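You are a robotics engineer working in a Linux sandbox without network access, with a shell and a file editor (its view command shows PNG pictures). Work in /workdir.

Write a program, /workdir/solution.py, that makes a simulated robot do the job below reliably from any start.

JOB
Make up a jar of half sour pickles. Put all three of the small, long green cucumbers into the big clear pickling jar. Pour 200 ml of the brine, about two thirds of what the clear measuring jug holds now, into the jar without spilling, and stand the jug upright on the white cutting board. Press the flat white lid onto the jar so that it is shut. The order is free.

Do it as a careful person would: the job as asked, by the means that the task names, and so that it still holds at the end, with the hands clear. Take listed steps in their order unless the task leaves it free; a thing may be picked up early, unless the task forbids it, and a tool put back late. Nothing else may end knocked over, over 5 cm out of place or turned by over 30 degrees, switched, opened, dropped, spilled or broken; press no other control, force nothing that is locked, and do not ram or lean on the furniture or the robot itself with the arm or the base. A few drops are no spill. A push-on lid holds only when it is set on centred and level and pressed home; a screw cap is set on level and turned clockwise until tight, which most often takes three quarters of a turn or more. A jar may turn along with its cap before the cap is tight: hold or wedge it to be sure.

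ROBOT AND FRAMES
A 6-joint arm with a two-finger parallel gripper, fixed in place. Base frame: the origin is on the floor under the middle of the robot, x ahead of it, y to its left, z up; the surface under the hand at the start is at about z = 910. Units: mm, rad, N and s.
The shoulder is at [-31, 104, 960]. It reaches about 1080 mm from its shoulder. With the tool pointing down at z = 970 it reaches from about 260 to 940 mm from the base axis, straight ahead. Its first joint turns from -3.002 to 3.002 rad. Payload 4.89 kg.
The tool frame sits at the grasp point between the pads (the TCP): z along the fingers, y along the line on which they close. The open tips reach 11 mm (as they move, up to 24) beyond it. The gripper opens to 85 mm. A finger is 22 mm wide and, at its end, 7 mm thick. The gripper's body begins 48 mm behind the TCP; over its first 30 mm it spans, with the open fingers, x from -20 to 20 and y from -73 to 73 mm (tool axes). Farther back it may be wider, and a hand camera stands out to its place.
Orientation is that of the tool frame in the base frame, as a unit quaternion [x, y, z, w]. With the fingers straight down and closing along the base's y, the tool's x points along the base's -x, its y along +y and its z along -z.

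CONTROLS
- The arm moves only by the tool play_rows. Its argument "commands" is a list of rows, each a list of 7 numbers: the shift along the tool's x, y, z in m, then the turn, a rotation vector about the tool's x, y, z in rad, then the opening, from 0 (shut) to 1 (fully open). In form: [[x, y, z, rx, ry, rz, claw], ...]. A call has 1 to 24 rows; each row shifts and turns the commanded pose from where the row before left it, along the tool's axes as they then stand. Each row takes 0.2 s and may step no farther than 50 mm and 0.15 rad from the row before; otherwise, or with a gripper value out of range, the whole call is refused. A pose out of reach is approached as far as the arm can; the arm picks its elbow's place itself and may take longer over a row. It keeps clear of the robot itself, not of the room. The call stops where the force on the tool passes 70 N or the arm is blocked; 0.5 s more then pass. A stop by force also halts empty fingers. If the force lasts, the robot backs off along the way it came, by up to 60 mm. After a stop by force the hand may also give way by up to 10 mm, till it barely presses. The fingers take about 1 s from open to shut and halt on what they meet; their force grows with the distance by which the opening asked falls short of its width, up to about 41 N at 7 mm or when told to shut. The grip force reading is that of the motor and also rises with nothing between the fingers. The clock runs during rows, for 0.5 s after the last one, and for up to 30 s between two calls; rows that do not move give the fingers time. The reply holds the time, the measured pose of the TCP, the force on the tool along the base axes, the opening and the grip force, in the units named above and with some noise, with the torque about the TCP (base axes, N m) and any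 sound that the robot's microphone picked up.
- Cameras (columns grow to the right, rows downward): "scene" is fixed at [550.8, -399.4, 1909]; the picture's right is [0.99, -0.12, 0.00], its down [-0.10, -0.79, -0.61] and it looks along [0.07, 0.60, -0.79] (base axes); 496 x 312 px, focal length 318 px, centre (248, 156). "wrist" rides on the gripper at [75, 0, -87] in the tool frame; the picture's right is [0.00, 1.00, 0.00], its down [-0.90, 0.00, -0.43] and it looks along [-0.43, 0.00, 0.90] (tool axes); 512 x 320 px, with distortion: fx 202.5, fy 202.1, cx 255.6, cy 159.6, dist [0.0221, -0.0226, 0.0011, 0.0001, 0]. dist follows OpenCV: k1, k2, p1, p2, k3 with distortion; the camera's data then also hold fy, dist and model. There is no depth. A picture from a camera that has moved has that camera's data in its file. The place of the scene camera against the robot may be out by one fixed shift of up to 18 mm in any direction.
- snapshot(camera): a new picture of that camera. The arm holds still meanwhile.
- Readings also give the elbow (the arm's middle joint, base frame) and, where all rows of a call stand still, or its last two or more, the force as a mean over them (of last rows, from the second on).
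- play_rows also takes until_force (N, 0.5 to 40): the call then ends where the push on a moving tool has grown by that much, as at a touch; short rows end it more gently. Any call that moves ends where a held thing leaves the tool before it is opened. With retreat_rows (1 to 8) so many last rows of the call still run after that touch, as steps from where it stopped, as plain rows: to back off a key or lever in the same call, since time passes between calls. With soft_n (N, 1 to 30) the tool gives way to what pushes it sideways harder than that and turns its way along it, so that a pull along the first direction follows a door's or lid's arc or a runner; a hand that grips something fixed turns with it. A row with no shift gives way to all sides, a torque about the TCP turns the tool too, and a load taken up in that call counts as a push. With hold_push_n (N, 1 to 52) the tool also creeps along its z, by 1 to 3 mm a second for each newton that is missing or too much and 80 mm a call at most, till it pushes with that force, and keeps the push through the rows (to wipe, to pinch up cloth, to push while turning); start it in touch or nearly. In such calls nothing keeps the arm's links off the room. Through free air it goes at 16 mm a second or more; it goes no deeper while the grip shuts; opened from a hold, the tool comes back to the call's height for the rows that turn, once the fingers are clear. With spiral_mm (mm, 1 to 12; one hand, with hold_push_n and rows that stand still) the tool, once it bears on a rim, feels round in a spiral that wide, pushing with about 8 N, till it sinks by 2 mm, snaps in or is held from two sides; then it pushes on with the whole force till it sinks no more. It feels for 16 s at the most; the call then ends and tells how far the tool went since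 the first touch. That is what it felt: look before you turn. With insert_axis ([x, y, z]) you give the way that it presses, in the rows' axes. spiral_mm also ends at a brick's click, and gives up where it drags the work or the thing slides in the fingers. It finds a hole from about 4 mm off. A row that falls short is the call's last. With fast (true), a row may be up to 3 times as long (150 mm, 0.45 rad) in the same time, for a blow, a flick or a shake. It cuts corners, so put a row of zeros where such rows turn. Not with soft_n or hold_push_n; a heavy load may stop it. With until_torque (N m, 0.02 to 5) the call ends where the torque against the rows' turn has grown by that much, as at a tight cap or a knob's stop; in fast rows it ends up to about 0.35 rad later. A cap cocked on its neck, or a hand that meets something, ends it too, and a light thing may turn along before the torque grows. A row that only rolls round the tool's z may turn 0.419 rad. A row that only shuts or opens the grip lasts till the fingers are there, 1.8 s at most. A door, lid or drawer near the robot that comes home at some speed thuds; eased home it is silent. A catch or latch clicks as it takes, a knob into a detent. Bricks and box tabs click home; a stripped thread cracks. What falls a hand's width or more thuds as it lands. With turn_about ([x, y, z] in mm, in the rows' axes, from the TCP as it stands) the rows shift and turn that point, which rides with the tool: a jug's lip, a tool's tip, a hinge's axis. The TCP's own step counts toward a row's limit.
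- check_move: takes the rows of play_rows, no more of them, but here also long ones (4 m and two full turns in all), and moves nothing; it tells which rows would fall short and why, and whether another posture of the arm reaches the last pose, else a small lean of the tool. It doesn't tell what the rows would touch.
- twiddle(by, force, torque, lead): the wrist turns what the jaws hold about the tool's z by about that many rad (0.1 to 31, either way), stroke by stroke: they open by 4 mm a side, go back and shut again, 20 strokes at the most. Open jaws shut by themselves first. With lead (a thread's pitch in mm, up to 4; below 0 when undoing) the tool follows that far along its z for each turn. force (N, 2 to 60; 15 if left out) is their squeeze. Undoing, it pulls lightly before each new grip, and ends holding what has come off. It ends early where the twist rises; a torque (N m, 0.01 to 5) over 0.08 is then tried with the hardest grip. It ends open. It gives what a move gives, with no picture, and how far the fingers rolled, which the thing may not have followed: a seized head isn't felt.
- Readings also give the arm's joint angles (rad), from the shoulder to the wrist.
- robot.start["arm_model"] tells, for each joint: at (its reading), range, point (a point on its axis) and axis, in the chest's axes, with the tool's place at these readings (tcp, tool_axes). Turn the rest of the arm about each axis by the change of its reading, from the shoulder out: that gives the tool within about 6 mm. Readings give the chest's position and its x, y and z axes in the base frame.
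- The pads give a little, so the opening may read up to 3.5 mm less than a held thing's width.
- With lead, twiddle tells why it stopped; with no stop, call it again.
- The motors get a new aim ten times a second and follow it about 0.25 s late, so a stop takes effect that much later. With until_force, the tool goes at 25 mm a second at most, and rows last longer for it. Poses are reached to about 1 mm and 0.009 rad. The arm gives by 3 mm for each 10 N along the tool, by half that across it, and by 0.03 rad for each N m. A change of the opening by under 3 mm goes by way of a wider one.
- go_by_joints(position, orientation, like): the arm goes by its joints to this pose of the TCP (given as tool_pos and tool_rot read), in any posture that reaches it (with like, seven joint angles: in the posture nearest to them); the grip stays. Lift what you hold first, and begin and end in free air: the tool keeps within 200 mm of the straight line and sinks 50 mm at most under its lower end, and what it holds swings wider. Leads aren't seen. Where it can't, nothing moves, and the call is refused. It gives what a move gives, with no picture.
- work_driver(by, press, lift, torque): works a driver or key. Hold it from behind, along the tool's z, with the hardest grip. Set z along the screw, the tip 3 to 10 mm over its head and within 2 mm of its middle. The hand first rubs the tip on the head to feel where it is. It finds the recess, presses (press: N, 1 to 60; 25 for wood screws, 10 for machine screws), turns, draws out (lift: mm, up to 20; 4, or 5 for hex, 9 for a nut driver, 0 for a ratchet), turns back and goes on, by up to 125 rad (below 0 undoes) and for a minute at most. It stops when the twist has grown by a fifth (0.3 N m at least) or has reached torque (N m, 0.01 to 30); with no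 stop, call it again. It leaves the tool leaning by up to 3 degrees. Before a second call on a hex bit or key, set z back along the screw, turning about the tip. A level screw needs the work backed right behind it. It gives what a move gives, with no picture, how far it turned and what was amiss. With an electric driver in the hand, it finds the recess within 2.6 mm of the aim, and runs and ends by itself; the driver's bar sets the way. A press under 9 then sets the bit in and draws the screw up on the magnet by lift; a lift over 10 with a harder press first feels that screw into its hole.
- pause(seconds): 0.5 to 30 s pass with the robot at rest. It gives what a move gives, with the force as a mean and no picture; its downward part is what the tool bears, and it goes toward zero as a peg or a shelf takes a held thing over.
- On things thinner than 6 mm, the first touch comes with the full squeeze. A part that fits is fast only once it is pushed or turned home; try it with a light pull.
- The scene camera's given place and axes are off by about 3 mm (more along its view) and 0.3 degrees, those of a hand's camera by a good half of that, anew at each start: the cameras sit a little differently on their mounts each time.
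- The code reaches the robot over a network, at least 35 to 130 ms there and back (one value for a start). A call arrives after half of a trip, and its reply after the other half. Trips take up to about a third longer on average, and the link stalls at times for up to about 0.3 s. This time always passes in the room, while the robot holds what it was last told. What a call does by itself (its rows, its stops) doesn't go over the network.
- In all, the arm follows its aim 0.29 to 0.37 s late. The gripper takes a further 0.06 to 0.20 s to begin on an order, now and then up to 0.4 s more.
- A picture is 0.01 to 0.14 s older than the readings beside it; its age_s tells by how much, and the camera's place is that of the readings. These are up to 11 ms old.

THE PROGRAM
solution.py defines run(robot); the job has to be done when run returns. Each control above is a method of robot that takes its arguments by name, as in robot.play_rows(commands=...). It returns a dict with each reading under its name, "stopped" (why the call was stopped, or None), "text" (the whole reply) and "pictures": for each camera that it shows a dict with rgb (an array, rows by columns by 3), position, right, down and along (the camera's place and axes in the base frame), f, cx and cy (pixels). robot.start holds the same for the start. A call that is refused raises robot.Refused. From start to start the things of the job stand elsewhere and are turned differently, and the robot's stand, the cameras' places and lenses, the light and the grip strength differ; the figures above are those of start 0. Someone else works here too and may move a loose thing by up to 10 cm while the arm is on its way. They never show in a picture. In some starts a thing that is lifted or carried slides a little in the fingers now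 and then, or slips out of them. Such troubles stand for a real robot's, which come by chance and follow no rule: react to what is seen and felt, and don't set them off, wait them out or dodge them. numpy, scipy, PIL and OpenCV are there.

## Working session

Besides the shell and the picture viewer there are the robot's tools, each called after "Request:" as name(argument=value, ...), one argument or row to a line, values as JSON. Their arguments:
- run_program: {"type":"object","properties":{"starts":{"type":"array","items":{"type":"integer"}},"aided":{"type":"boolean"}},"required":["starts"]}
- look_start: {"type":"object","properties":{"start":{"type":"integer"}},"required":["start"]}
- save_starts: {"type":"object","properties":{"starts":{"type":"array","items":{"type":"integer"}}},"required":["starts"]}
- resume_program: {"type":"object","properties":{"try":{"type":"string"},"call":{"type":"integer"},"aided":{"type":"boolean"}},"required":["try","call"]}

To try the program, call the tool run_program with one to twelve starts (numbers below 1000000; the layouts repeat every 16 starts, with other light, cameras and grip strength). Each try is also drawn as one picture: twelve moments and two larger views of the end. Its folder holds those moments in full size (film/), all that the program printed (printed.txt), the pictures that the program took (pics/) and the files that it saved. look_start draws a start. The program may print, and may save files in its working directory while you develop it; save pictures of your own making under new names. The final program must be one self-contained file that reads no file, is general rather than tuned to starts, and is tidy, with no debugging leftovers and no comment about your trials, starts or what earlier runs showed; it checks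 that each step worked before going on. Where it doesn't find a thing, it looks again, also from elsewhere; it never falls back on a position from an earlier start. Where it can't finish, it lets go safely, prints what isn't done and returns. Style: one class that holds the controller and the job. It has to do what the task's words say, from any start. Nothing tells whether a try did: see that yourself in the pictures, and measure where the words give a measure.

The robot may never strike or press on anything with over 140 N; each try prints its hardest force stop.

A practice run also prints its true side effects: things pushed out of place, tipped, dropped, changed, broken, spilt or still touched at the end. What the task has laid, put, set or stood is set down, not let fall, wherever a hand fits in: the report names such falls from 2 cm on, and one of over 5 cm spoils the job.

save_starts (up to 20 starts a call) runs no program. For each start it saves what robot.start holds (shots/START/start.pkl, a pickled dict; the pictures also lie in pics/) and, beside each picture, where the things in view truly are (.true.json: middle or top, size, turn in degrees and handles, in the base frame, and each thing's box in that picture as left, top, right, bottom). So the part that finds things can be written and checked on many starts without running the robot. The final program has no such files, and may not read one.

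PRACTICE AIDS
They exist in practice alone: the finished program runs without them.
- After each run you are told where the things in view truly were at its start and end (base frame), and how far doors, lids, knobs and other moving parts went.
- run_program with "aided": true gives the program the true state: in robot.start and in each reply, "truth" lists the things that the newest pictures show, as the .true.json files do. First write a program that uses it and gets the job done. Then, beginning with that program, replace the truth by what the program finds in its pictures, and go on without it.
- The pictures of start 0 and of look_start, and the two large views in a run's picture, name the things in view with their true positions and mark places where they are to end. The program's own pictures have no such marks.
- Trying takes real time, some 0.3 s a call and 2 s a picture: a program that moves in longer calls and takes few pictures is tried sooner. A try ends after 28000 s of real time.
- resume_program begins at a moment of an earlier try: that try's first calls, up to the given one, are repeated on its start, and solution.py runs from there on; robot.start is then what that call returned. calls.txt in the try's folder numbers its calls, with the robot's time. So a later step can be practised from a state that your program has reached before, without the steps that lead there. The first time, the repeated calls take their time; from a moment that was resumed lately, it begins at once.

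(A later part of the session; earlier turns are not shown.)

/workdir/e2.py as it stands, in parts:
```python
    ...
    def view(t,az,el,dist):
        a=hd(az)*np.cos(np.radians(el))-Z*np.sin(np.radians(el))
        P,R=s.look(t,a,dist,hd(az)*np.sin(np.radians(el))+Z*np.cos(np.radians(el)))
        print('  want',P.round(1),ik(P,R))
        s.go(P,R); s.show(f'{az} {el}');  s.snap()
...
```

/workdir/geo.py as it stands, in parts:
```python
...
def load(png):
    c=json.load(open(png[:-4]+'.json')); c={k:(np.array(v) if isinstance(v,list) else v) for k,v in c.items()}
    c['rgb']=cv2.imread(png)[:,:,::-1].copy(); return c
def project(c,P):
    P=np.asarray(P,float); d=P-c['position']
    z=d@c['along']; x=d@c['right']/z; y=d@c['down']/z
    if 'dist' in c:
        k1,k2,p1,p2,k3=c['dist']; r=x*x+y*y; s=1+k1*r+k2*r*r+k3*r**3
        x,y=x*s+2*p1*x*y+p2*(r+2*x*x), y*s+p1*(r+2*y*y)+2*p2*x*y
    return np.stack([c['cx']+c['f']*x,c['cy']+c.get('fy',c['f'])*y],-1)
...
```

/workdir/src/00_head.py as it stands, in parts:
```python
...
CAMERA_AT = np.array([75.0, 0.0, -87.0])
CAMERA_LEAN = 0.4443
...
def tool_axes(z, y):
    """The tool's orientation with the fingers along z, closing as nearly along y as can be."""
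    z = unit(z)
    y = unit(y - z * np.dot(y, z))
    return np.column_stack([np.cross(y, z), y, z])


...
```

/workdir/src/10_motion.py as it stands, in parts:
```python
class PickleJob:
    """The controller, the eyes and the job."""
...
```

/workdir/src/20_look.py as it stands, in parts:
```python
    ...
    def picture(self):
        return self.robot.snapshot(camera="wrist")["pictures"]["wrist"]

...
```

Request:
run_program(
  starts=[24,25,26,27,28,29,30,31],
  aided=true,
)

```text
start 24: the program ran to its end; ended at 32 s after 28 calls; force stops 0; side effects: none; picture: runs/021_start24/film.png
truly, at the start (base frame, mm): pickling cucumber middle [546.0, 602.0, 935.0], turned -129.0 degrees; pickling jar middle [817.0, 394.0, 1005.0], turned -145.0 degrees; pickling cucumber middle [467.0, 644.0, 934.0], turned -31.0 degrees; pickling cucumber middle [677.0, 514.0, 934.0], turned -121.0 degrees; measuring jug middle [897.0, 150.0, 982.0], turned -120.0 degrees; cutting board top [536.0, 593.0, 920.0], turned -45.0 degrees
truly, at the end (base frame, mm): pickling cucumber middle [546.0, 602.0, 935.0], turned -129.0 degrees; pickling jar middle [817.0, 394.0, 1005.0], turned -145.0 degrees; pickling cucumber middle [467.0, 644.0, 934.0], turned -31.0 degrees; pickling cucumber middle [677.0, 514.0, 934.0], turned -121.0 degrees; measuring jug middle [897.0, 150.0, 982.0], turned -120.0 degrees; cutting board top [536.0, 593.0, 920.0], turned -45.0 degrees; jar lid middle [693.0, -42.0, 916.0], turned -45.0 degrees
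truly, parts that move: toaster lever slides from 0 (shut) to 48 (open) mm: -0 at the start, -0 to -0 on the way, -0 at the end; bowl cupboard drawer slides from 0 (shut) to 475 (open) mm: 0 at the start, 0 to 0 on the way, 0 at the end; cancel button slides from 0 (shut) to 2 (open) mm: -0 at the start, -0 to -0 on the way, -0 at the end; browning dial turns from 0 (shut) to 250 (open) degrees: 0 at the start, 0 to 0 on the way, 0 at the end; box flap turns from 0 (shut) to 150 (open) degrees: -0 at the start, -0 to -0 on the way, -0 at the end

start 25: the program ran to its end; ended at 34 s after 28 calls; force stops 0; side effects: none; picture: runs/021_start25/film.png
truly, at the start (base frame, mm): pickling cucumber middle [475.0, 602.0, 935.0], turned -129.0 degrees; pickling jar middle [633.0, 293.0, 1005.0], turned 6.0 degrees; pickling cucumber middle [356.0, 654.0, 934.0], turned 150.0 degrees; pickling cucumber middle [412.0, 503.0, 934.0], turned 94.0 degrees; measuring jug middle [906.0, 94.0, 982.0], turned 125.0 degrees; cutting board top [466.0, 593.0, 920.0], turned -45.0 degrees
truly, at the end (base frame, mm): pickling cucumber middle [475.0, 602.0, 935.0], turned -129.0 degrees; pickling jar middle [633.0, 293.0, 1005.0], turned 6.0 degrees; pickling cucumber middle [356.0, 654.0, 934.0], turned 150.0 degrees; pickling cucumber middle [412.0, 503.0, 934.0], turned 94.0 degrees; measuring jug middle [906.0, 94.0, 982.0], turned 125.0 degrees; cutting board top [466.0, 593.0, 920.0], turned -45.0 degrees; jar lid middle [622.0, -42.0, 916.0], turned -45.0 degrees; blender plug middle [880.0, -300.0, 1060.0], turned -135.0 degrees
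truly, parts that move: cancel button slides from 0 (shut) to 2 (open) mm: -0 at the start, -0 to -0 on the way, -0 at the end; browning dial turns from 0 (shut) to 250 (open) degrees: 0 at the start, 0 to 0 on the way, 0 at the end; toaster lever slides from 0 (shut) to 48 (open) mm: -0 at the start, -0 to -0 on the way, -0 at the end; blender speed dial turns from 0 (shut) to 120 (open) degrees: 0 at the start, 0 to 0 on the way, 0 at the end

start 26: the program ran to its end; ended at 34 s after 28 calls; force stops 0; side effects: none; picture: runs/021_start26/film.png
truly, at the start (base frame, mm): pickling cucumber middle [546.0, 672.0, 935.0], turned -129.0 degrees; pickling jar middle [714.0, 300.0, 1005.0], turned 38.0 degrees; pickling cucumber middle [536.0, 548.0, 934.0], turned 49.0 degrees; pickling cucumber middle [667.0, 623.0, 934.0], turned 117.0 degrees; measuring jug middle [890.0, 389.0, 982.0], turned -179.0 degrees; cutting board top [537.0, 664.0, 920.0], turned -45.0 degrees
truly, at the end (base frame, mm): pickling cucumber middle [546.0, 672.0, 935.0], turned -129.0 degrees; pickling jar middle [714.0, 300.0, 1005.0], turned 38.0 degrees; pickling cucumber middle [536.0, 548.0, 934.0], turned 49.0 degrees; pickling cucumber middle [667.0, 623.0, 934.0], turned 117.0 degrees; measuring jug middle [890.0, 389.0, 982.0], turned -179.0 degrees; cutting board top [537.0, 664.0, 920.0], turned -45.0 degrees; jar lid middle [693.0, 28.0, 916.0], turned -45.0 degrees; blender plug middle [951.0, -230.0, 1060.0], turned -135.0 degrees
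truly, parts that move: cancel button slides from 0 (shut) to 2 (open) mm: -0 at the start, -0 to -0 on the way, -0 at the end; browning dial turns from 0 (shut) to 250 (open) degrees: 0 at the start, 0 to 0 on the way, 0 at the end; toaster lever slides from 0 (shut) to 48 (open) mm: -0 at the start, -0 to -0 on the way, -0 at the end; box flap turns from 0 (shut) to 150 (open) degrees: -0 at the start, -0 to -0 on the way, -0 at the end

start 27: the program ran to its end; ended at 34 s after 28 calls; force stops 0; side effects: none; picture: runs/021_start27/film.png
truly, at the start (base frame, mm): pickling cucumber middle [439.0, 637.0, 935.0], turned -129.0 degrees; pickling jar middle [698.0, 426.0, 1005.0], turned -175.0 degrees; pickling cucumber middle [325.0, 604.0, 934.0], turned -13.0 degrees; pickling cucumber middle [411.0, 521.0, 934.0], turned 22.0 degrees; measuring jug middle [896.0, 93.0, 982.0], turned 83.0 degrees; cutting board top [430.0, 629.0, 920.0], turned -45.0 degrees
truly, at the end (base frame, mm): pickling cucumber middle [439.0, 637.0, 935.0], turned -129.0 degrees; pickling jar middle [698.0, 426.0, 1005.0], turned -175.0 degrees; pickling cucumber middle [325.0, 604.0, 934.0], turned -13.0 degrees; pickling cucumber middle [411.0, 521.0, 934.0], turned 22.0 degrees; measuring jug middle [896.0, 93.0, 982.0], turned 83.0 degrees; cutting board top [430.0, 629.0, 920.0], turned -45.0 degrees; jar lid middle [587.0, -7.0, 916.0], turned -45.0 degrees; blender plug middle [845.0, -265.0, 1060.0], turned -135.0 degrees
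truly, parts that move: blender speed dial turns from 0 (shut) to 120 (open) degrees: 0 at the start, 0 to 0 on the way, 0 at the end; toaster lever slides from 0 (shut) to 48 (open) mm: -0 at the start, -0 to -0 on the way, -0 at the end; box flap turns from 0 (shut) to 150 (open) degrees: -0 at the start, -0 to -0 on the way, -0 at the end; cancel button slides from 0 (shut) to 2 (open) mm: -0 at the start, -0 to -0 on the way, -0 at the end; browning dial turns from 0 (shut) to 250 (open) degrees: 0 at the start, 0 to 0 on the way, 0 at the end

start 28: the program ran to its end; ended at 37 s after 28 calls; force stops 0; side effects: none; picture: runs/021_start28/film.png
truly, at the start (base frame, mm): pickling cucumber middle [439.0, 637.0, 935.0], turned -129.0 degrees; pickling jar middle [644.0, 323.0, 1005.0], turned -163.0 degrees; pickling cucumber middle [374.0, 732.0, 934.0], turned 97.0 degrees; pickling cucumber middle [415.0, 503.0, 934.0], turned 105.0 degrees; measuring jug middle [868.0, 151.0, 982.0], turned 118.0 degrees; cutting board top [430.0, 629.0, 920.0], turned -45.0 degrees
truly, at the end (base frame, mm): pickling cucumber middle [439.0, 637.0, 935.0], turned -129.0 degrees; pickling jar middle [644.0, 323.0, 1005.0], turned -163.0 degrees; pickling cucumber middle [374.0, 732.0, 934.0], turned 97.0 degrees; pickling cucumber middle [415.0, 503.0, 934.0], turned 105.0 degrees; measuring jug middle [868.0, 151.0, 982.0], turned 118.0 degrees; cutting board top [430.0, 629.0, 920.0], turned -45.0 degrees; jar lid middle [587.0, -7.0, 916.0], turned -45.0 degrees; bowl cupboard drawer middle [767.0, 25.0, 786.0], slid to 0.0 (shut 0.0, open 475.0)
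truly, parts that move: bowl cupboard drawer slides from 0 (shut) to 475 (open) mm: 0 at the start, 0 to 0 on the way, 0 at the end; blender speed dial turns from 0 (shut) to 120 (open) degrees: 0 at the start, 0 to 0 on the way, 0 at the end; toaster lever slides from 0 (shut) to 48 (open) mm: -0 at the start, -0 to -0 on the way, -0 at the end; cancel button slides from 0 (shut) to 2 (open) mm: -0 at the start, -0 to -0 on the way, -0 at the end; browning dial turns from 0 (shut) to 250 (open) degrees: 0 at the start, 0 to 0 on the way, 0 at the end; box flap turns from 0 (shut) to 150 (open) degrees: -0 at the start, -0 to -0 on the way, -0 at the end

start 29: the program ran to its end; ended at 35 s after 28 calls; force stops 0; side effects: none; picture: runs/021_start29/film.png
truly, at the start (base frame, mm): pickling cucumber middle [510.0, 637.0, 935.0], turned -129.0 degrees; pickling jar middle [661.0, 298.0, 1005.0], turned 164.0 degrees; pickling cucumber middle [501.0, 763.0, 934.0], turned 168.0 degrees; pickling cucumber middle [572.0, 503.0, 934.0], turned 20.0 degrees; measuring jug middle [861.0, 140.0, 982.0], turned 179.0 degrees; cutting board top [501.0, 629.0, 920.0], turned -45.0 degrees
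truly, at the end (base frame, mm): pickling cucumber middle [510.0, 637.0, 935.0], turned -129.0 degrees; pickling jar middle [661.0, 298.0, 1005.0], turned 164.0 degrees; pickling cucumber middle [501.0, 763.0, 934.0], turned 168.0 degrees; pickling cucumber middle [572.0, 503.0, 934.0], turned 20.0 degrees; measuring jug middle [861.0, 140.0, 982.0], turned 179.0 degrees; cutting board top [501.0, 629.0, 920.0], turned -45.0 degrees; jar lid middle [658.0, -7.0, 916.0], turned -45.0 degrees; blender plug middle [916.0, -265.0, 1060.0], turned -135.0 degrees
truly, parts that move: bowl cupboard drawer slides from 0 (shut) to 475 (open) mm: 0 at the start, 0 to 0 on the way, 0 at the end; cancel button slides from 0 (shut) to 2 (open) mm: -0 at the start, -0 to -0 on the way, -0 at the end; browning dial turns from 0 (shut) to 250 (open) degrees: 0 at the start, 0 to 0 on the way, 0 at the end

start 30: the program ran to its end; ended at 37 s after 29 calls; force stops 0; side effects: none; picture: runs/021_start30/film.png
truly, at the start (base frame, mm): pickling cucumber middle [546.0, 602.0, 935.0], turned -129.0 degrees; pickling jar middle [830.0, 375.0, 1005.0], turned 91.0 degrees; pickling cucumber middle [492.0, 704.0, 934.0], turned -146.0 degrees; pickling cucumber middle [453.0, 514.0, 934.0], turned -170.0 degrees; measuring jug middle [974.0, -34.0, 982.0], turned -48.0 degrees; cutting board top [536.0, 593.0, 920.0], turned -45.0 degrees
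truly, at the end (base frame, mm): pickling cucumber middle [546.0, 602.0, 935.0], turned -129.0 degrees; pickling jar middle [830.0, 375.0, 1005.0], turned 91.0 degrees; pickling cucumber middle [492.0, 704.0, 934.0], turned -146.0 degrees; pickling cucumber middle [453.0, 514.0, 934.0], turned -170.0 degrees; measuring jug middle [974.0, -34.0, 982.0], turned -48.0 degrees; cutting board top [536.0, 593.0, 920.0], turned -45.0 degrees; jar lid middle [693.0, -42.0, 916.0], turned -45.0 degrees
truly, parts that move: bowl cupboard drawer slides from 0 (shut) to 475 (open) mm: 0 at the start, 0 to 0 on the way, 0 at the end; browning dial turns from 0 (shut) to 250 (open) degrees: 0 at the start, 0 to 0 on the way, 0 at the end; toaster lever slides from 0 (shut) to 48 (open) mm: -0 at the start, -0 to -0 on the way, -0 at the end; cancel button slides from 0 (shut) to 2 (open) mm: -0 at the start, -0 to -0 on the way, -0 at the end

start 31: the program ran to its end; ended at 33 s after 28 calls; force stops 0; side effects: none; picture: runs/021_start31/film.png
truly, at the start (base frame, mm): pickling cucumber middle [475.0, 602.0, 935.0], turned -129.0 degrees; pickling jar middle [659.0, 314.0, 1005.0], turned -157.0 degrees; pickling cucumber middle [348.0, 592.0, 934.0], turned 113.0 degrees; pickling cucumber middle [477.0, 464.0, 934.0], turned 135.0 degrees; measuring jug middle [821.0, 128.0, 982.0], turned 121.0 degrees; cutting board top [466.0, 593.0, 920.0], turned -45.0 degrees; jar lid middle [622.0, -42.0, 916.0], turned -45.0 degrees
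truly, at the end (base frame, mm): pickling cucumber middle [475.0, 602.0, 935.0], turned -129.0 degrees; pickling jar middle [736.0, 361.0, 1005.0], turned -156.0 degrees; pickling cucumber middle [348.0, 592.0, 934.0], turned 113.0 degrees; pickling cucumber middle [477.0, 464.0, 934.0], turned 135.0 degrees; measuring jug middle [821.0, 128.0, 982.0], turned 121.0 degrees; cutting board top [466.0, 593.0, 920.0], turned -45.0 degrees; jar lid middle [622.0, -42.0, 916.0], turned -45.0 degrees; blender plug middle [880.0, -300.0, 1060.0], turned -135.0 degrees; bowl cupboard drawer middle [802.0, -11.0, 786.0], slid to 0.0 (shut 0.0, open 475.0)
truly, parts that move: bowl cupboard drawer slides from 0 (shut) to 475 (open) mm: 0 at the start, 0 to 0 on the way, 0 at the end; browning dial turns from 0 (shut) to 250 (open) degrees: 0 at the start, 0 to 0 on the way, 0 at the end; toaster lever slides from 0 (shut) to 48 (open) mm: -0 at the start, -0 to -0 on the way, -0 at the end; cancel button slides from 0 (shut) to 2 (open) mm: -0 at the start, -0 to -0 on the way, -0 at the end
```

```bash
cd /workdir && ls runs/020_start16 runs/020_start16/pics | head -60; python3 -c "
import pickle
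d=pickle.load(open('runs/020_start16/data.pkl','rb'))
print({k:(len(v)) for k,v in d.items()}); print({k:(v.shape if hasattr(v,'shape') else v) for k,v in d['over'][0].items()}); print(d['t0'])"
```

```text
runs/020_start16:
calls.txt
data.pkl
film
film.png
pics
printed.txt
solution.py

runs/020_start16/pics:
000_scene.json
000_scene.png
000_wrist.json
000_wrist.png
002_wrist.json
002_wrist.png
004_wrist.json
004_wrist.png
007_wrist.json
007_wrist.png
009_wrist.json
009_wrist.png
010_wrist.json
010_wrist.png
011_scene.json
011_scene.png
014_wrist.json
014_wrist.png
016_wrist.json
016_wrist.png
018_wrist.json
018_wrist.png
021_wrist.json
021_wrist.png
023_wrist.json
023_wrist.png
025_wrist.json
025_wrist.png
028_wrist.json
028_wrist.png
030_wrist.json
030_wrist.png
031_wrist.json
031_wrist.png
032_scene.json
032_scene.png
{'over': 4, 't0': 6, 'jug': 3, 'jar': 3, 'board': 1, 'lid': 1, 't1': 6}
{'position': (3,), 'right': (3,), 'down': (3,), 'along': (3,), 'f': 202.5, 'cx': 255.6, 'cy': 159.6, 'fy': 202.1, 'dist': (5,), 'model': 'radial', 'age_s': 0.05, 'rgb': (320, 512, 3)}
{'jar': array([791., 315., 910.]), 'jug': array([933.55795416,  36.76273994, 910.        ]), 'spout': np.float64(5.044001538263612), 'lid': array([622., -42., 910.]), 'board': array([466., 593., 920.]), 'cuc': [{'name': 'pickling cucumber', 'centre': [475.0, 602.0, 935.0], 'size': [88.0, 31.0, 30.0], 'yaw': -129.0, 'tilt': 7, 'foot_top_z': [917.0, 952.0]}, {'name': 'pickling cucumber', 'centre': [410.0, 728.0, 934.0], 'size': [91.0, 29.0, 28.0], 'yaw': 11.0, 'tilt': 7, 'foot_top_z': [917.0, 950.0]}, {'name': 'pickling cucumber', 'centre': [526.0, 477.0, 934.0], 'size': [80.0, 32.0, 30.0], 'yaw': 40.0, 'tilt': 7, 'foot_top_z': [917.0, 952.0]}]}
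```

```bash
cd /workdir && cat > data.py <<'E'
import pickle,glob,numpy as np,cv2
D={}
for f in sorted(glob.glob('/workdir/runs/02[01]_start*/data.pkl')):
    D[int(f.split('start')[1].split('/')[0])]=pickle.load(open(f,'rb'))
def grid(ims,cols,name,scale=1):
    ims=[cv2.resize(i,None,fx=scale,fy=scale,interpolation=cv2.INTER_CUBIC) for i in ims]
    ims=[np.dstack([i]*3) if i.ndim==2 else i for i in ims]
    while len(ims)%cols: ims.append(np.zeros_like(ims[0]))
    cv2.imwrite(name,np.vstack([np.hstack(ims[i:i+cols]) for i in range(0,len(ims),cols)])[:,:,::-1])
E
python3 -c "
from data import *
d=D[16]
grid([p['rgb'] for k in ('over','jug','jar','board','lid') for p in d[k]],3,'v/a.png')
grid([D[k]['jug'][0]['rgb'][20:220,150:360] for k in D],6,'v/b.png',1.25)
"
```

```text
(no output)
```

View /workdir/v/a.png

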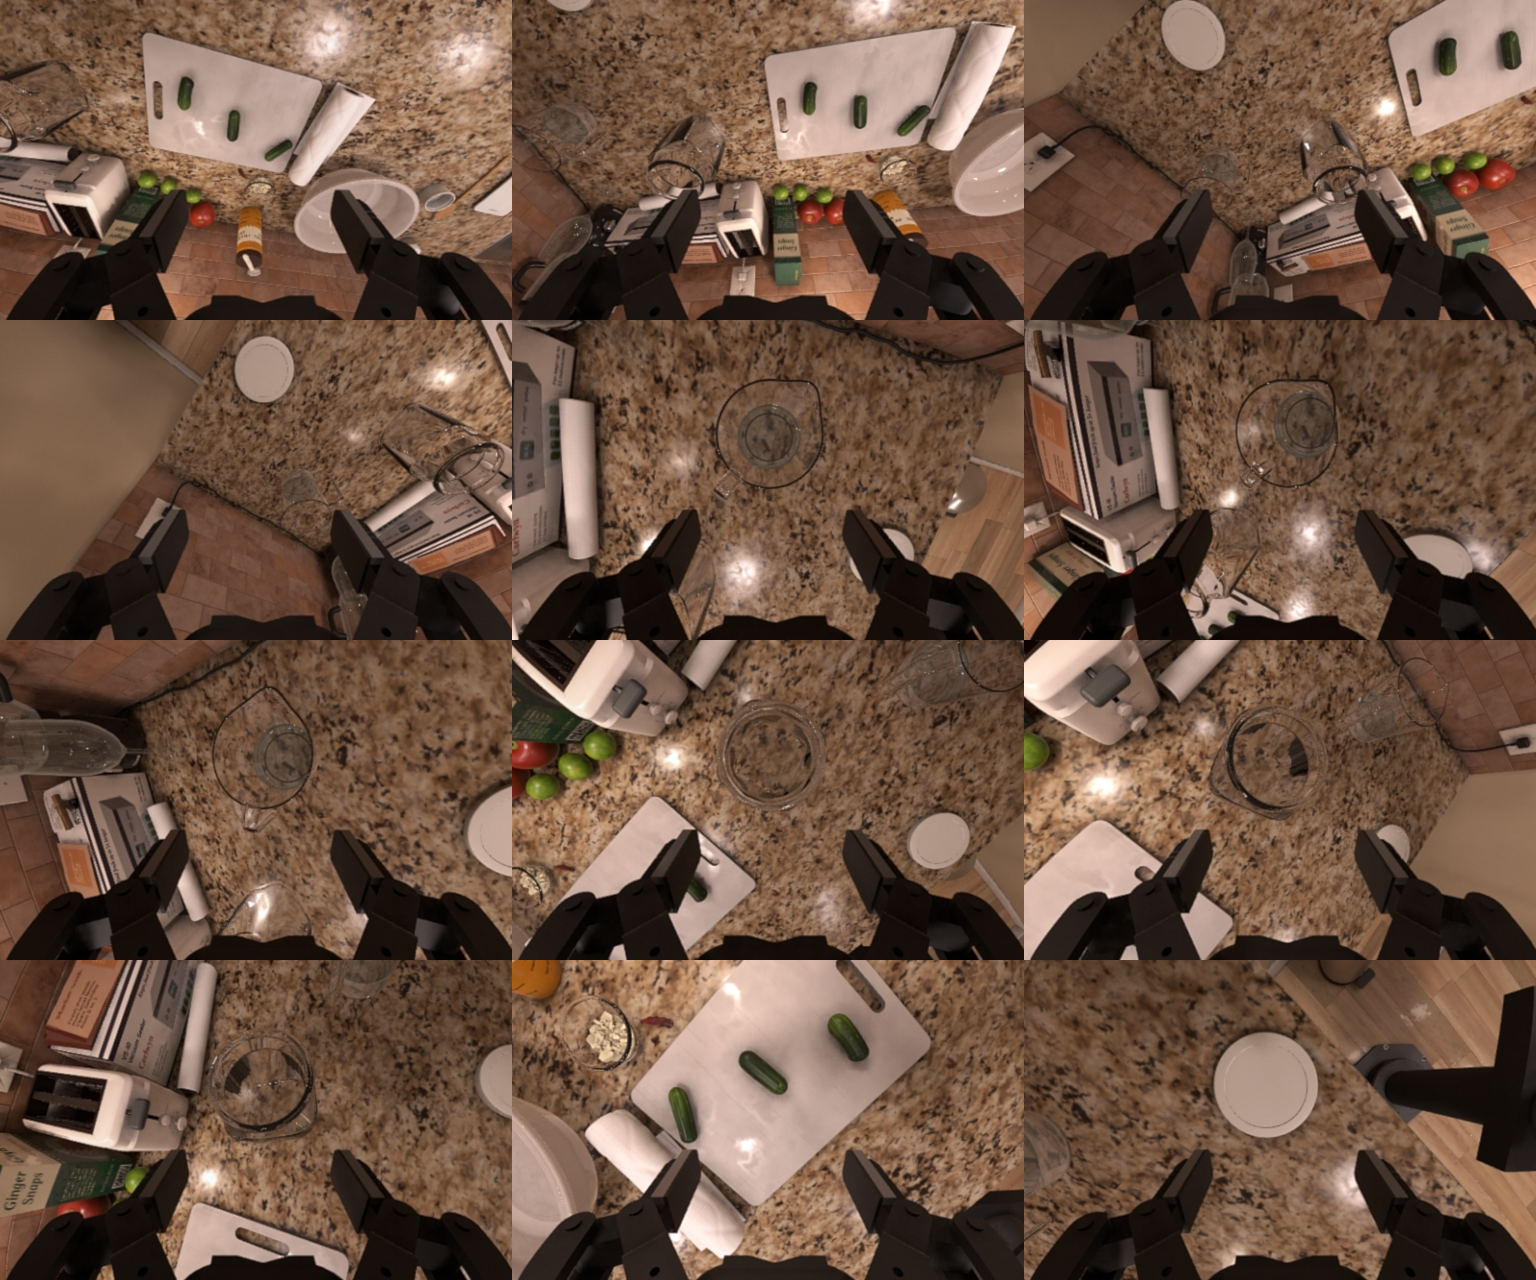

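View /workdir/v/b.png

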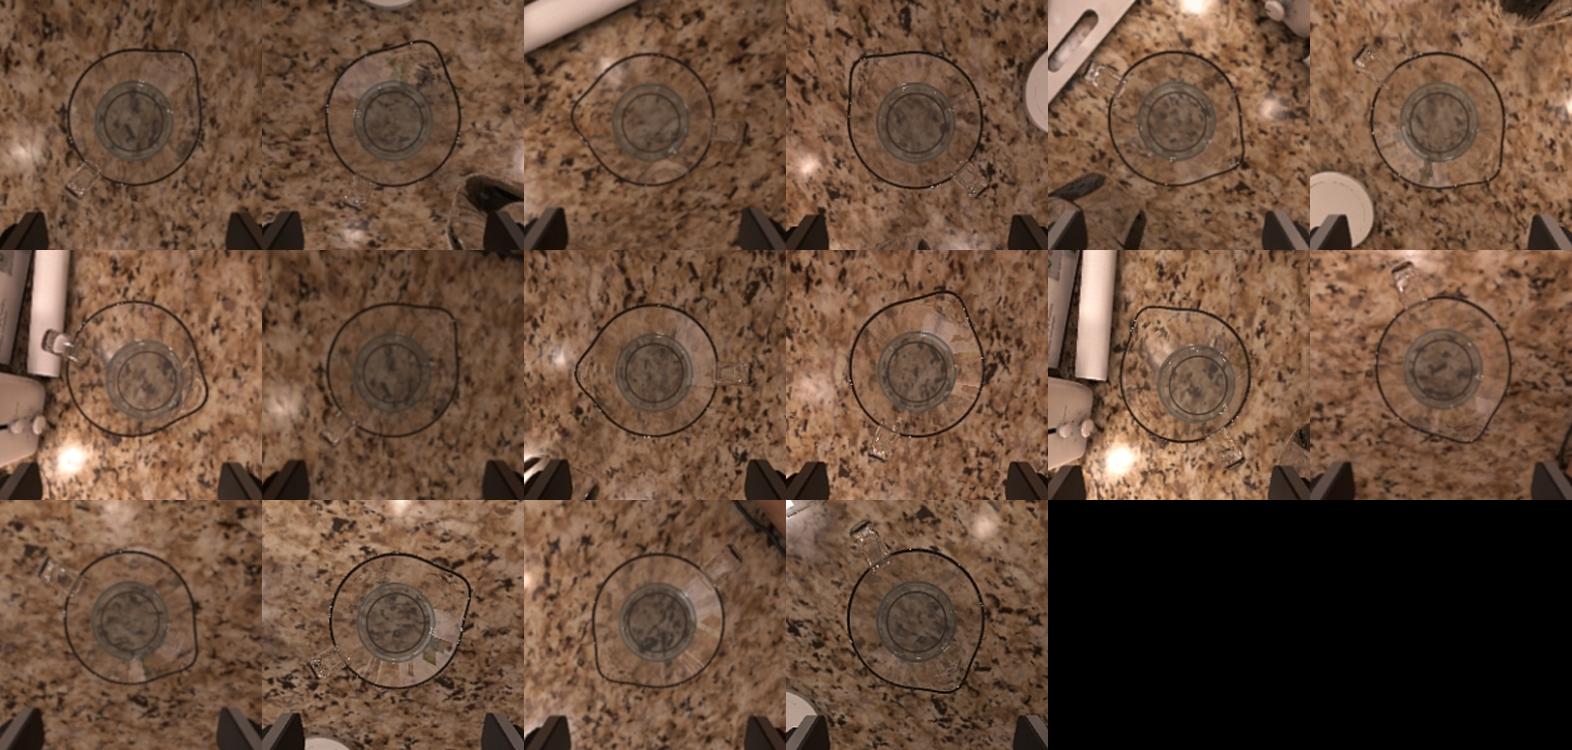

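```bash
cd /workdir && cat >> data.py <<'E'
from geo import project, onplane, ray, U, V, Z
def top(c,P,half,res,A=np.array([1.,0,0]),B=np.array([0,1.,0])):
    a,b=np.meshgrid(np.arange(-half,half+1e-6,res),np.arange(half,-half-1e-6,-res))
    m=project(c,P+a[...,None]*A+b[...,None]*B).astype(np.float32)
    return cv2.remap(c['rgb'],m[...,0],m[...,1],cv2.INTER_CUBIC)
E
python3 -c "
from data import *
ks=list(D)
grid([top(D[k]['jar'][j],D[k]['t1']['jar']+190*Z,85,.67) for k in ks[:8] for j in range(3)],6,'v/a.png')
print([[round(float(np.arccos(((p['position']-D[k]['t1']['jar']-190*Z)/220)[2].clip(-1,1))),2) for p in D[k]['jar']] for k in ks])
"
```

```text
[[0.06, 0.38, 0.4], [0.0, 0.41, 0.41], [0.0, 0.39, 0.4], [0.07, 0.37, 0.4], [0.08, 0.38, 0.4], [0.0, 0.41, 0.42], [0.0, 0.42, 0.4], [0.0, 0.42, 0.41], [0.03, 0.4, 0.39], [0.0, 0.4, 0.41], [0.14, 0.38, 0.4], [0.0, 0.4, 0.39], [0.08, 0.4, 0.39], [0.06, 0.38, 0.39], [0.19, 0.34, 0.4], [0.0, 0.4, 0.43]]
```

View /workdir/v/a.png

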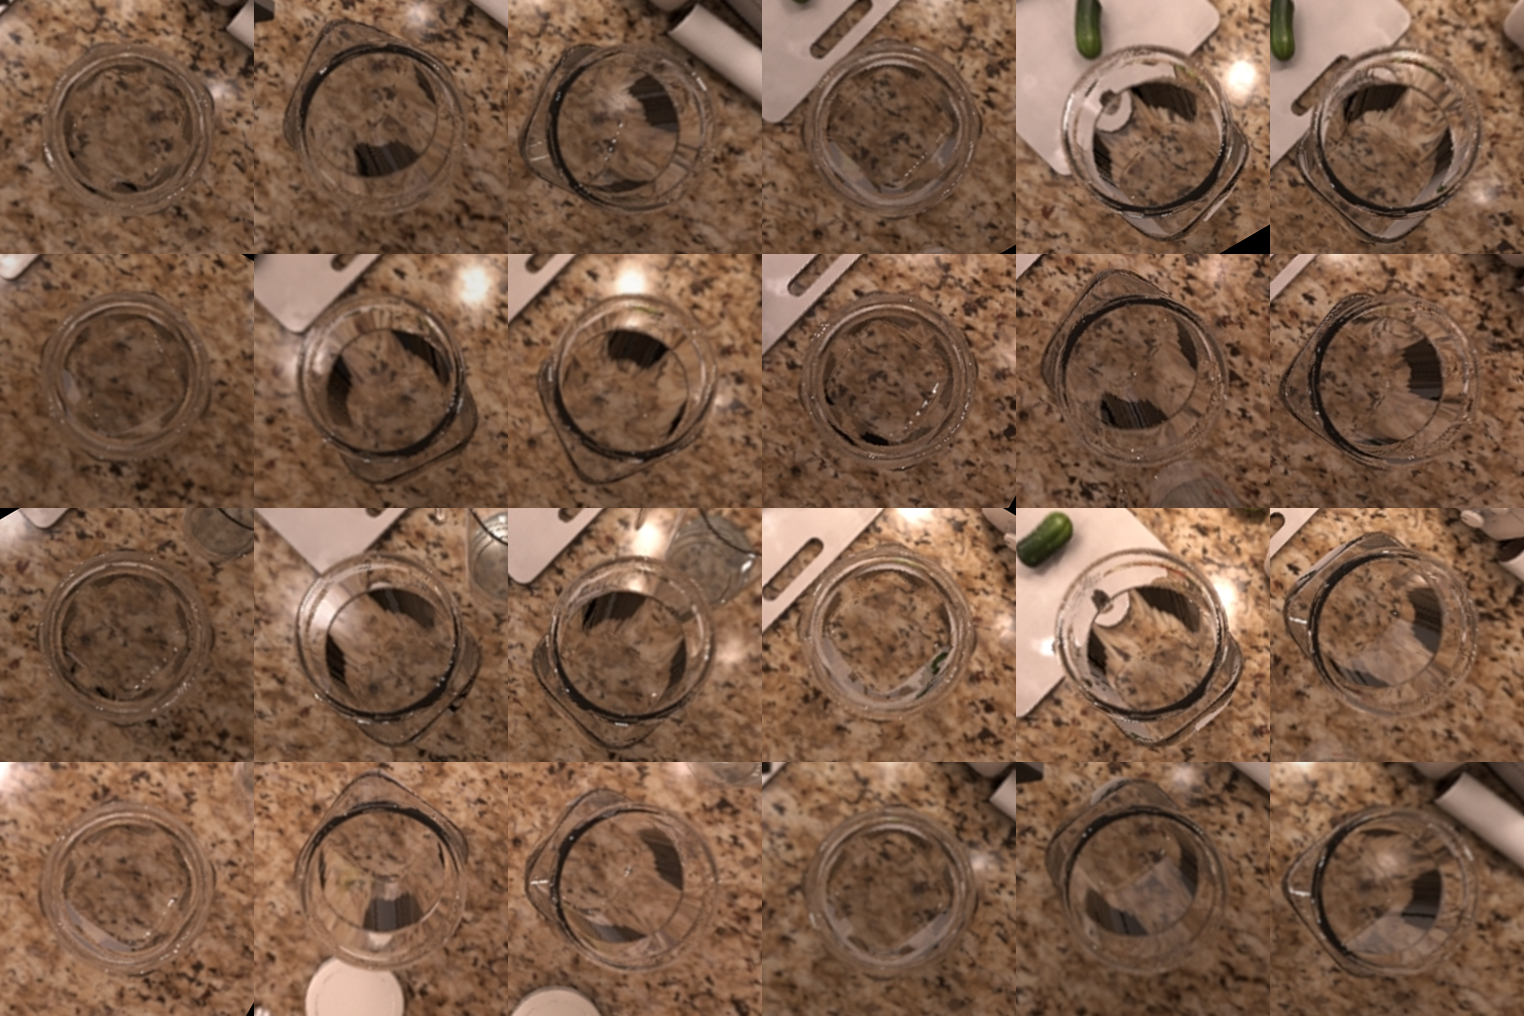

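```bash
cd /workdir && python3 -c "
from data import *
import json
from scipy.spatial.transform import Rotation as R
for i in range(16):
    s=pickle.load(open(f'shots/{i}/start.pkl','rb')); c=s['pictures']['wrist']; Rm=R.from_quat(s['tool_rot']).as_matrix()
    print(i,(Rm.T@(np.array(c['position'])-s['tool_pos'])).round(1),(Rm.T@c['along']).round(3),c['f'],c['cx'],c['cy'],np.round(c['dist'],3),c['rgb'].shape, D[16+i]['over'][0]['f'], s['tool_pos'])
ims=[]
for k in list(D)[:6]:
    d=D[k]
    for p in d['over']: ims.append(top(p,d['t0']['board']+250*U-50*V,600,3.2,U,V)[60:330])
grid(ims,4,'v/a.png')
"
```

```text
0 [ 74.3  -0.5 -87.1] [-0.43   0.     0.903] 202.5 255.6 159.6 [ 0.022 -0.023  0.001  0.     0.   ] (320, 512, 3) 202.5 [219.9, 319.6, 1310.9]
1 [ 74.5  -0.1 -87.1] [-0.431 -0.     0.902] 202.5 255.6 159.6 [ 0.022 -0.023  0.001  0.     0.   ] (320, 512, 3) 202.5 [351.4, 164.3, 1349.1]
2 [ 75.    0.4 -87.1] [-0.431 -0.001  0.902] 202.5 255.6 159.6 [ 0.022 -0.023  0.001  0.     0.   ] (320, 512, 3) 202.5 [269.7, 279.0, 1310.9]
3 [ 75.5   0.5 -87.3] [-0.43  -0.001  0.903] 202.5 255.6 159.6 [ 0.022 -0.023  0.001  0.     0.   ] (320, 512, 3) 202.5 [337.1, 191.9, 1310.9]
4 [ 75.3   0.3 -87.2] [-0.43   0.001  0.903] 202.5 255.6 159.6 [ 0.022 -0.023  0.001  0.     0.   ] (320, 512, 3) 202.5 [309.0, 234.5, 1310.9]
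5 [ 75.2  -0.4 -87.1] [-0.43  -0.     0.903] 202.5 255.6 159.6 [ 0.022 -0.023  0.001  0.     0.   ] (320, 512, 3) 202.5 [78.0, 379.7, 1357.9]
6 [ 75.    1.1 -87.4] [-0.43  -0.     0.903] 202.5 255.6 159.6 [ 0.022 -0.023  0.001  0.     0.   ] (320, 512, 3) 202.5 [338.1, 190.1, 1355.8]
7 [ 75.6   0.4 -86.9] [-0.431 -0.001  0.903] 202.5 255.6 159.6 [ 0.022 -0.023  0.001  0.     0.   ] (320, 512, 3) 202.5 [259.8, 288.1, 1311.2]
8 [ 75.8  -0.7 -87.2] [-0.431  0.     0.902] 202.5 255.6 159.6 [ 0.022 -0.023  0.001  0.     0.   ] (320, 512, 3) 202.5 [387.5, 19.3, 1338.1]
9 [ 75.1  -1.1 -87. ] [-0.431  0.     0.902] 202.5 255.6 159.6 [ 0.022 -0.023  0.001  0.     0.   ] (320, 512, 3) 202.5 [228.3, 313.9, 1310.9]
10 [ 75.1  -1.  -87.1] [-0.43   0.     0.903] 202.5 255.6 159.6 [ 0.022 -0.023  0.001  0.     0.   ] (320, 512, 3) 202.5 [203.1, 330.5, 1369.0]
11 [ 75.8  -0.1 -87.5] [-0.43   0.001  0.903] 202.5 255.6 159.6 [ 0.022 -0.023  0.001  0.     0.   ] (320, 512, 3) 202.5 [171.3, 348.0, 1348.6]
12 [ 75.5  -0.1 -87.2] [-0.431  0.001  0.902] 202.5 255.6 159.6 [ 0.022 -0.023  0.001  0.     0.   ] (320, 512, 3) 202.5 [362.6, 137.9, 1371.8]
13 [ 75.9  -0.2 -86.9] [-0.431  0.     0.902] 202.5 255.6 159.6 [ 0.022 -0.023  0.001  0.     0.   ] (320, 512, 3) 202.5 [377.6, -89.8, 1311.1]
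14 [ 74.7   0.  -87.4] [-0.429  0.     0.903] 202.5 255.6 159.6 [ 0.022 -0.023  0.001  0.     0.   ] (320, 512, 3) 202.5 [281.9, 266.9, 1310.8]
15 [ 74.5  -0.6 -87. ] [-0.43   0.002  0.903] 202.5 255.6 159.6 [ 0.022 -0.023  0.001  0.     0.   ] (320, 512, 3) 202.5 [215.0, 323.1, 1311.0]
```

View /workdir/v/a.png

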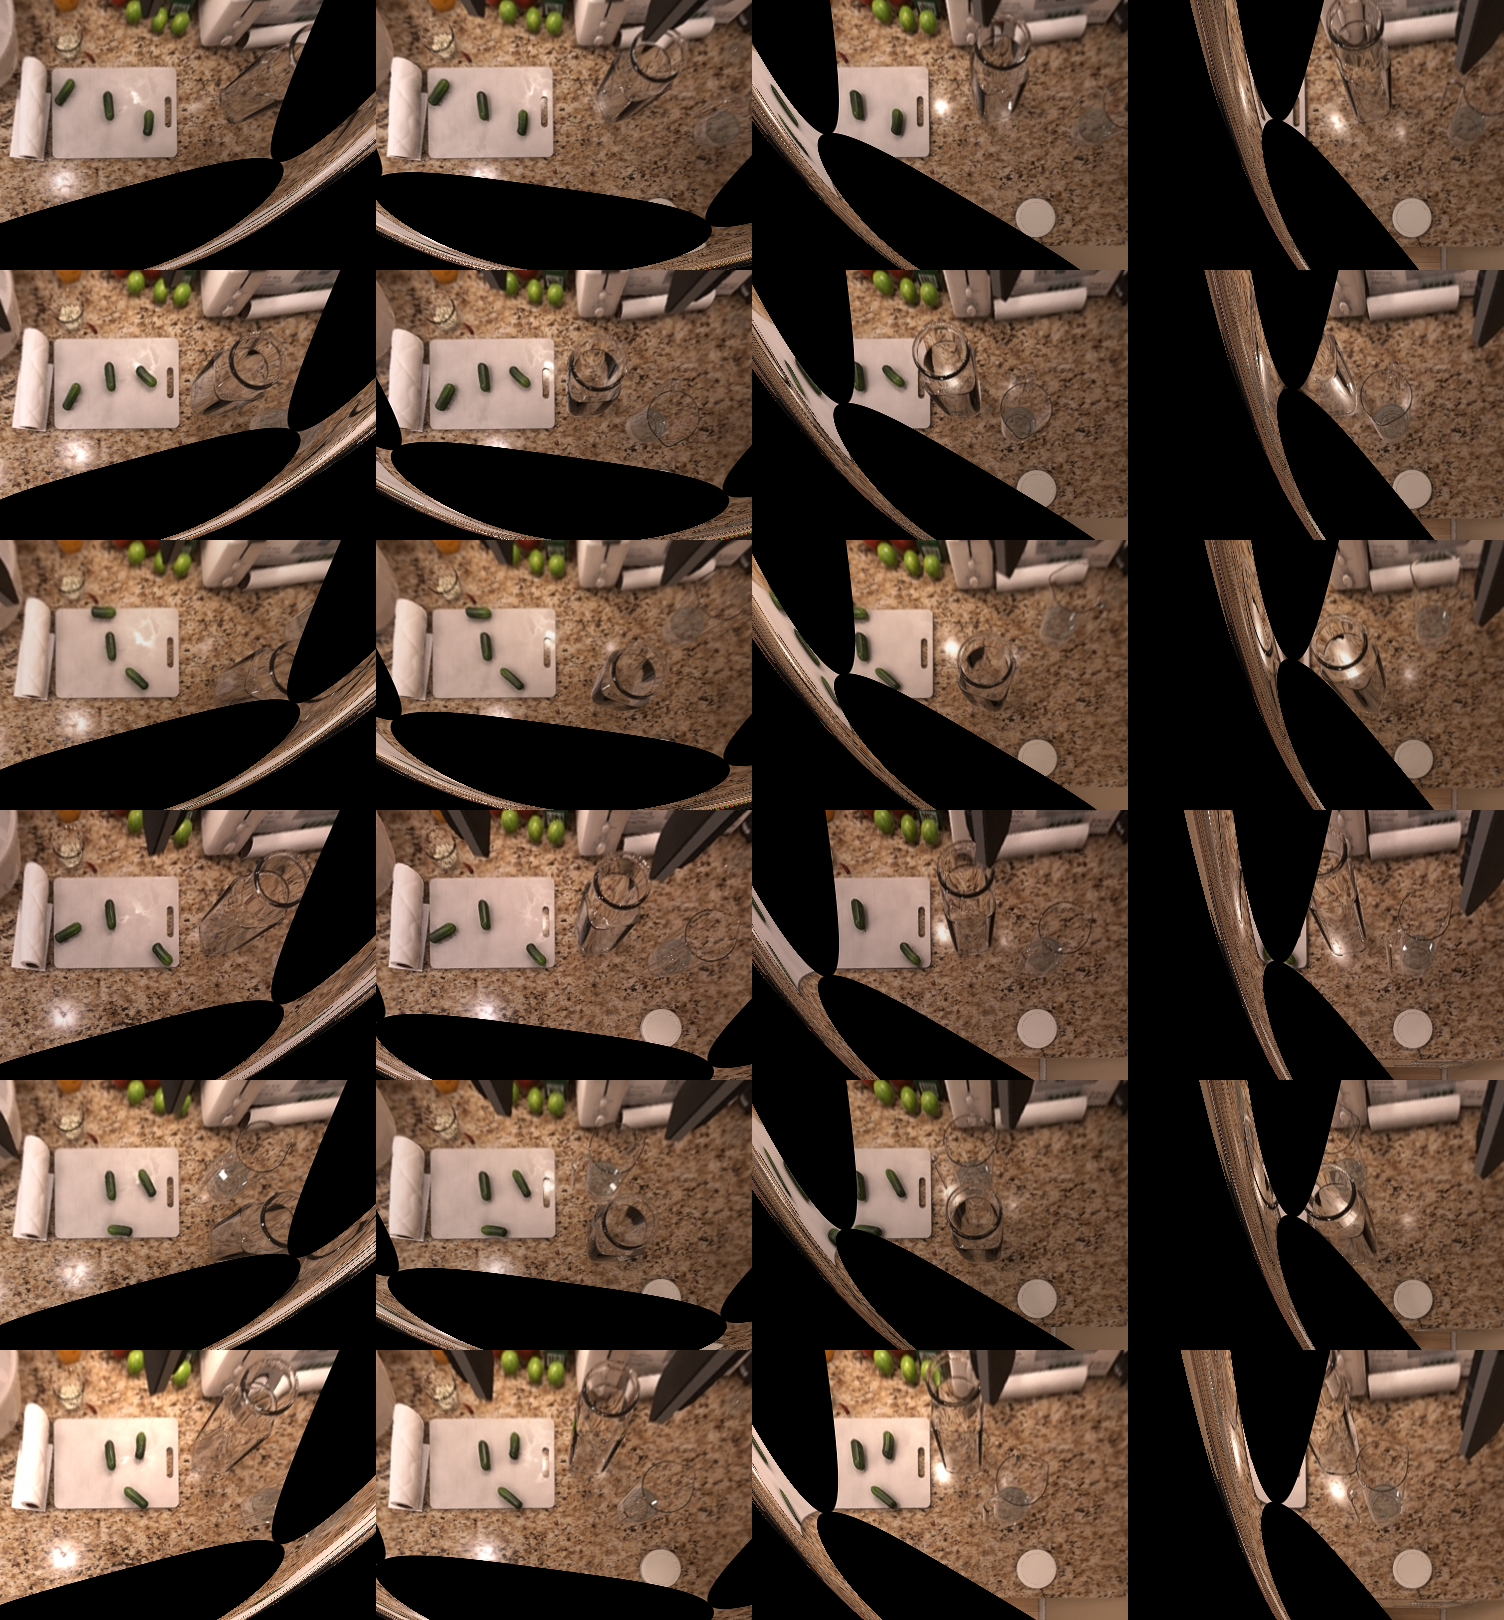

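```bash
cd /workdir && cat > src/15_see.py <<'E'

    # ------------------------------------------------------------------ reading pictures

    @staticmethod
    def project(picture, points):
        """The columns and rows at which a picture shows these points; -9 for those out of its view."""
        axes = np.array([picture["right"], picture["down"], picture["along"]])
        x, y, depth = np.moveaxis((points - np.array(picture["position"])) @ axes.T, -1, 0)
        x, y = x / np.maximum(depth, 1e-3), y / np.maximum(depth, 1e-3)
        square = np.minimum(x * x + y * y, 9)
        k1, k2, p1, p2, k3 = picture["dist"]
        scale = 1 + square * (k1 + square * (k2 + square * k3))
        column = picture["cx"] + picture["f"] * (x * scale + 2 * p1 * x * y + p2 * (square + 2 * x * x))
        row = picture["cy"] + picture["fy"] * (y * scale + 2 * p2 * x * y + p1 * (square + 2 * y * y))
        return [np.where((square < 2.6) & (depth > 1), pixel, -9).astype(np.float32) for pixel in (column, row)]

    def develop(self, picture):
        """Adds a picture's lightness, paleness and greenness, as logarithms and blank where the hand is."""
        colour = np.log(picture["rgb"].astype(np.float32) + 6)
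        hand = np.zeros(colour.shape[:2], np.uint8)
        gap = self.width / 2
        outline = [(gap - 4, 22 - 0.08 * gap), (gap + 13, 22 - 0.08 * gap), (gap + 44, -28), (gap + 56, -60),
                   (0, -60), (0, -43), (gap - 4, -43)]
        for sign in (-1, 1):
            for x in (-12, 0, 13):
                corners = self.pos + np.array([[x, sign * y, z] for y, z in outline]) @ self.rot.T
                cv2.fillPoly(hand, [np.column_stack(self.project(picture, corners)).round().astype(np.int32)], 1)
        colour[cv2.dilate(hand, np.ones((7, 7), np.uint8)) > 0] = np.nan
        red, green, blue = np.moveaxis(colour - np.nanmedian(colour, axis=(0, 1)), -1, 0)
        return dict(picture, light=(red + green + blue) / 3, pale=blue - red, green=colour[..., 1] - colour[..., 0])

    def sample(self, picture, layer, points):
        """What a layer of a picture shows at an array (n, m, 3) of points; nan where it shows nothing."""
        return cv2.remap(picture[layer], *self.project(picture, points), cv2.INTER_LINEAR, borderValue=np.nan)
E
cat > per.py <<'E'
import numpy as np, cv2, glob, warnings
from data import *
warnings.simplefilter('ignore')
ns={}
exec(''.join(open(f).read() for f in sorted(glob.glob('/workdir/src/*.py'))),ns)
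globals().update({k:v for k,v in ns.items() if not k.startswith('__')})
J=PickleJob.__new__(PickleJob); J.width=85; J.load=np.zeros((0,4)); J.claw=1
def dev(p):
    y=np.array(p['right']); z=np.array(p['along'])*np.cos(CAMERA_LEAN)-np.array(p['down'])*np.sin(CAMERA_LEAN)
    J.rot=tool_axes(z,y); J.pos=p['position']-J.rot@CAMERA_AT
    return J.develop(p)
for d in D.values():
    for k in ('over','jug','jar','board','lid'): d[k]=[dev(p) for p in d[k]]
def show(a,lo,hi): return np.nan_to_num(np.clip((a-lo)/(hi-lo),0,1)*255,nan=128).astype(np.uint8)
E
python3 -c "
from per import *
ims=[]
for k in (16,21,27):
  for p in D[k]['over'][1:2]:
    r=p['rgb'].copy(); r[np.isnan(p['light'])]+=np.array([0,0,80],np.uint8)
    ims+=[r,show(p['pale'],-.3,.6),show(p['green'],-.5,.5)]
grid(ims,3,'v/a.png')
"
```

```text
(no output)
```

View /workdir/v/a.png

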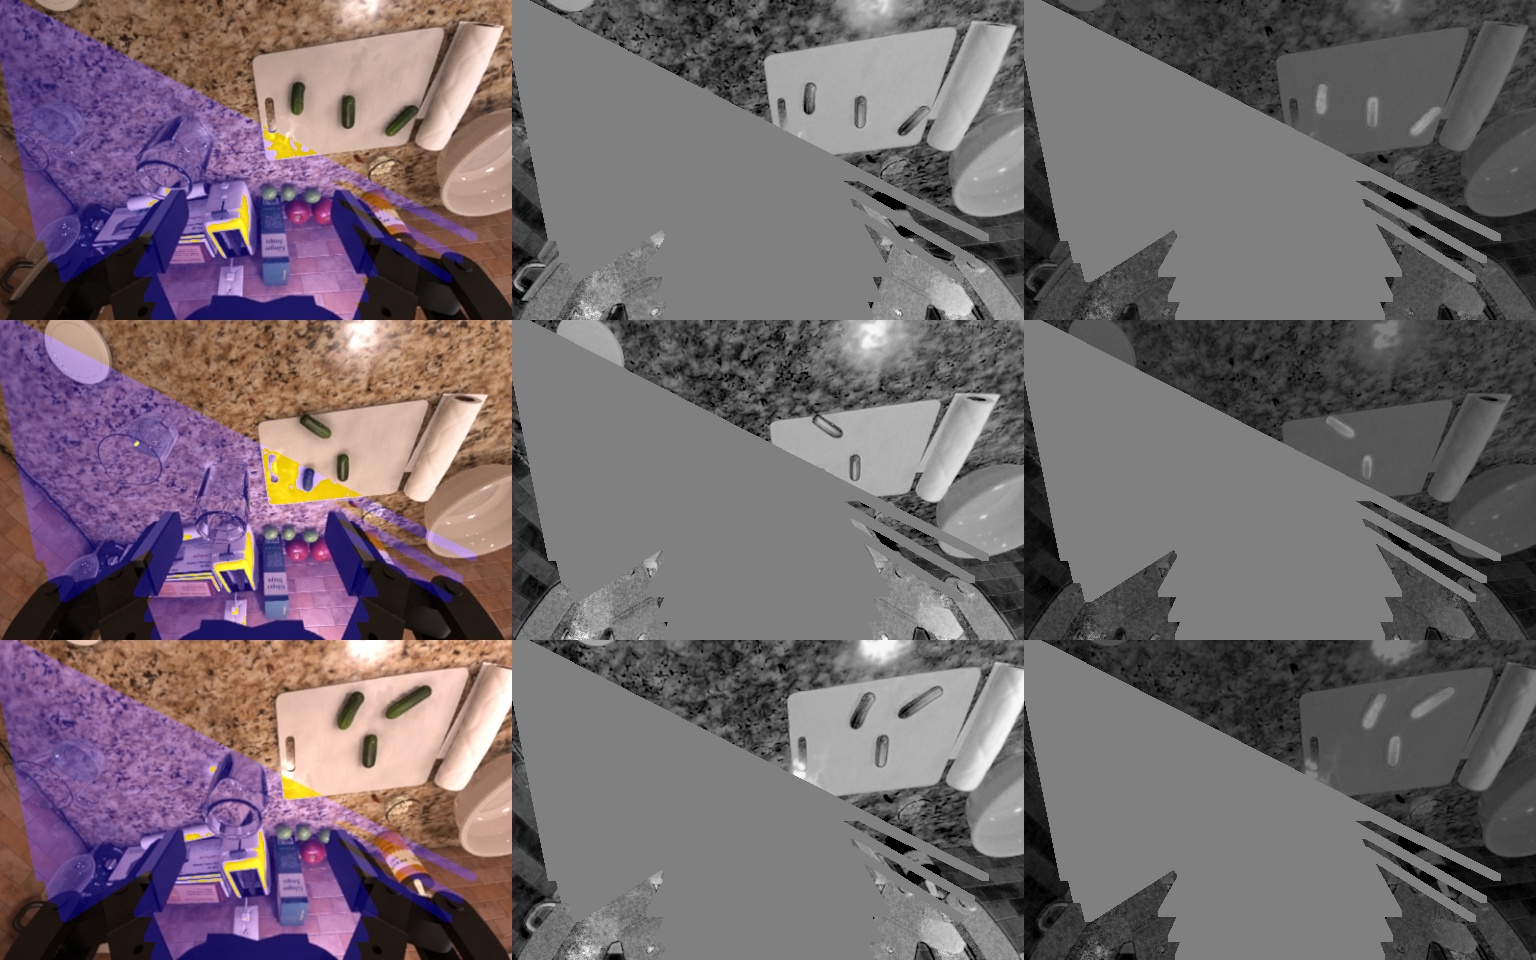

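```bash
cd /workdir && python3 - <<'E'
s=open('src/15_see.py').read()
a=s.index("        hand = np.zeros(colour.shape[:2]"); b=s.index("        red, green, blue =")
s=s[:a]+'''        rows, columns = np.indices(colour.shape[:2])
        right, down = (columns - picture["cx"]) / picture["f"], (rows - picture["cy"]) / picture["fy"]
        tip = 28 - 0.14 * self.width
        for face in (-13, 0, 14):
            depth = (CAMERA_AT[0] - face) / np.maximum(np.sin(CAMERA_LEAN) + down * np.cos(CAMERA_LEAN), 1e-3)
            z = CAMERA_AT[2] + depth * (np.cos(CAMERA_LEAN) - down * np.sin(CAMERA_LEAN))
            beside = np.abs(depth * right) - self.width / 2
            colour[(z < -42) | ((z < tip) & (beside > -4) & (beside < 13 + 0.55 * (tip - z)))] = np.nan
'''+s[b:]
open('src/15_see.py','w').write(s)
E
python3 -c "
from per import *
ims=[]
for k in (16,21,27):
  for p in D[k]['over'][2:3]:
    r=p['rgb'].copy(); r[np.isnan(p['light'])]+=np.array([0,0,80],np.uint8)
    ims+=[r,show(p['pale'],-.3,.6),show(p['green'],-.5,.5)]
grid(ims,3,'v/a.png')
"
```

```text
(no output)
```

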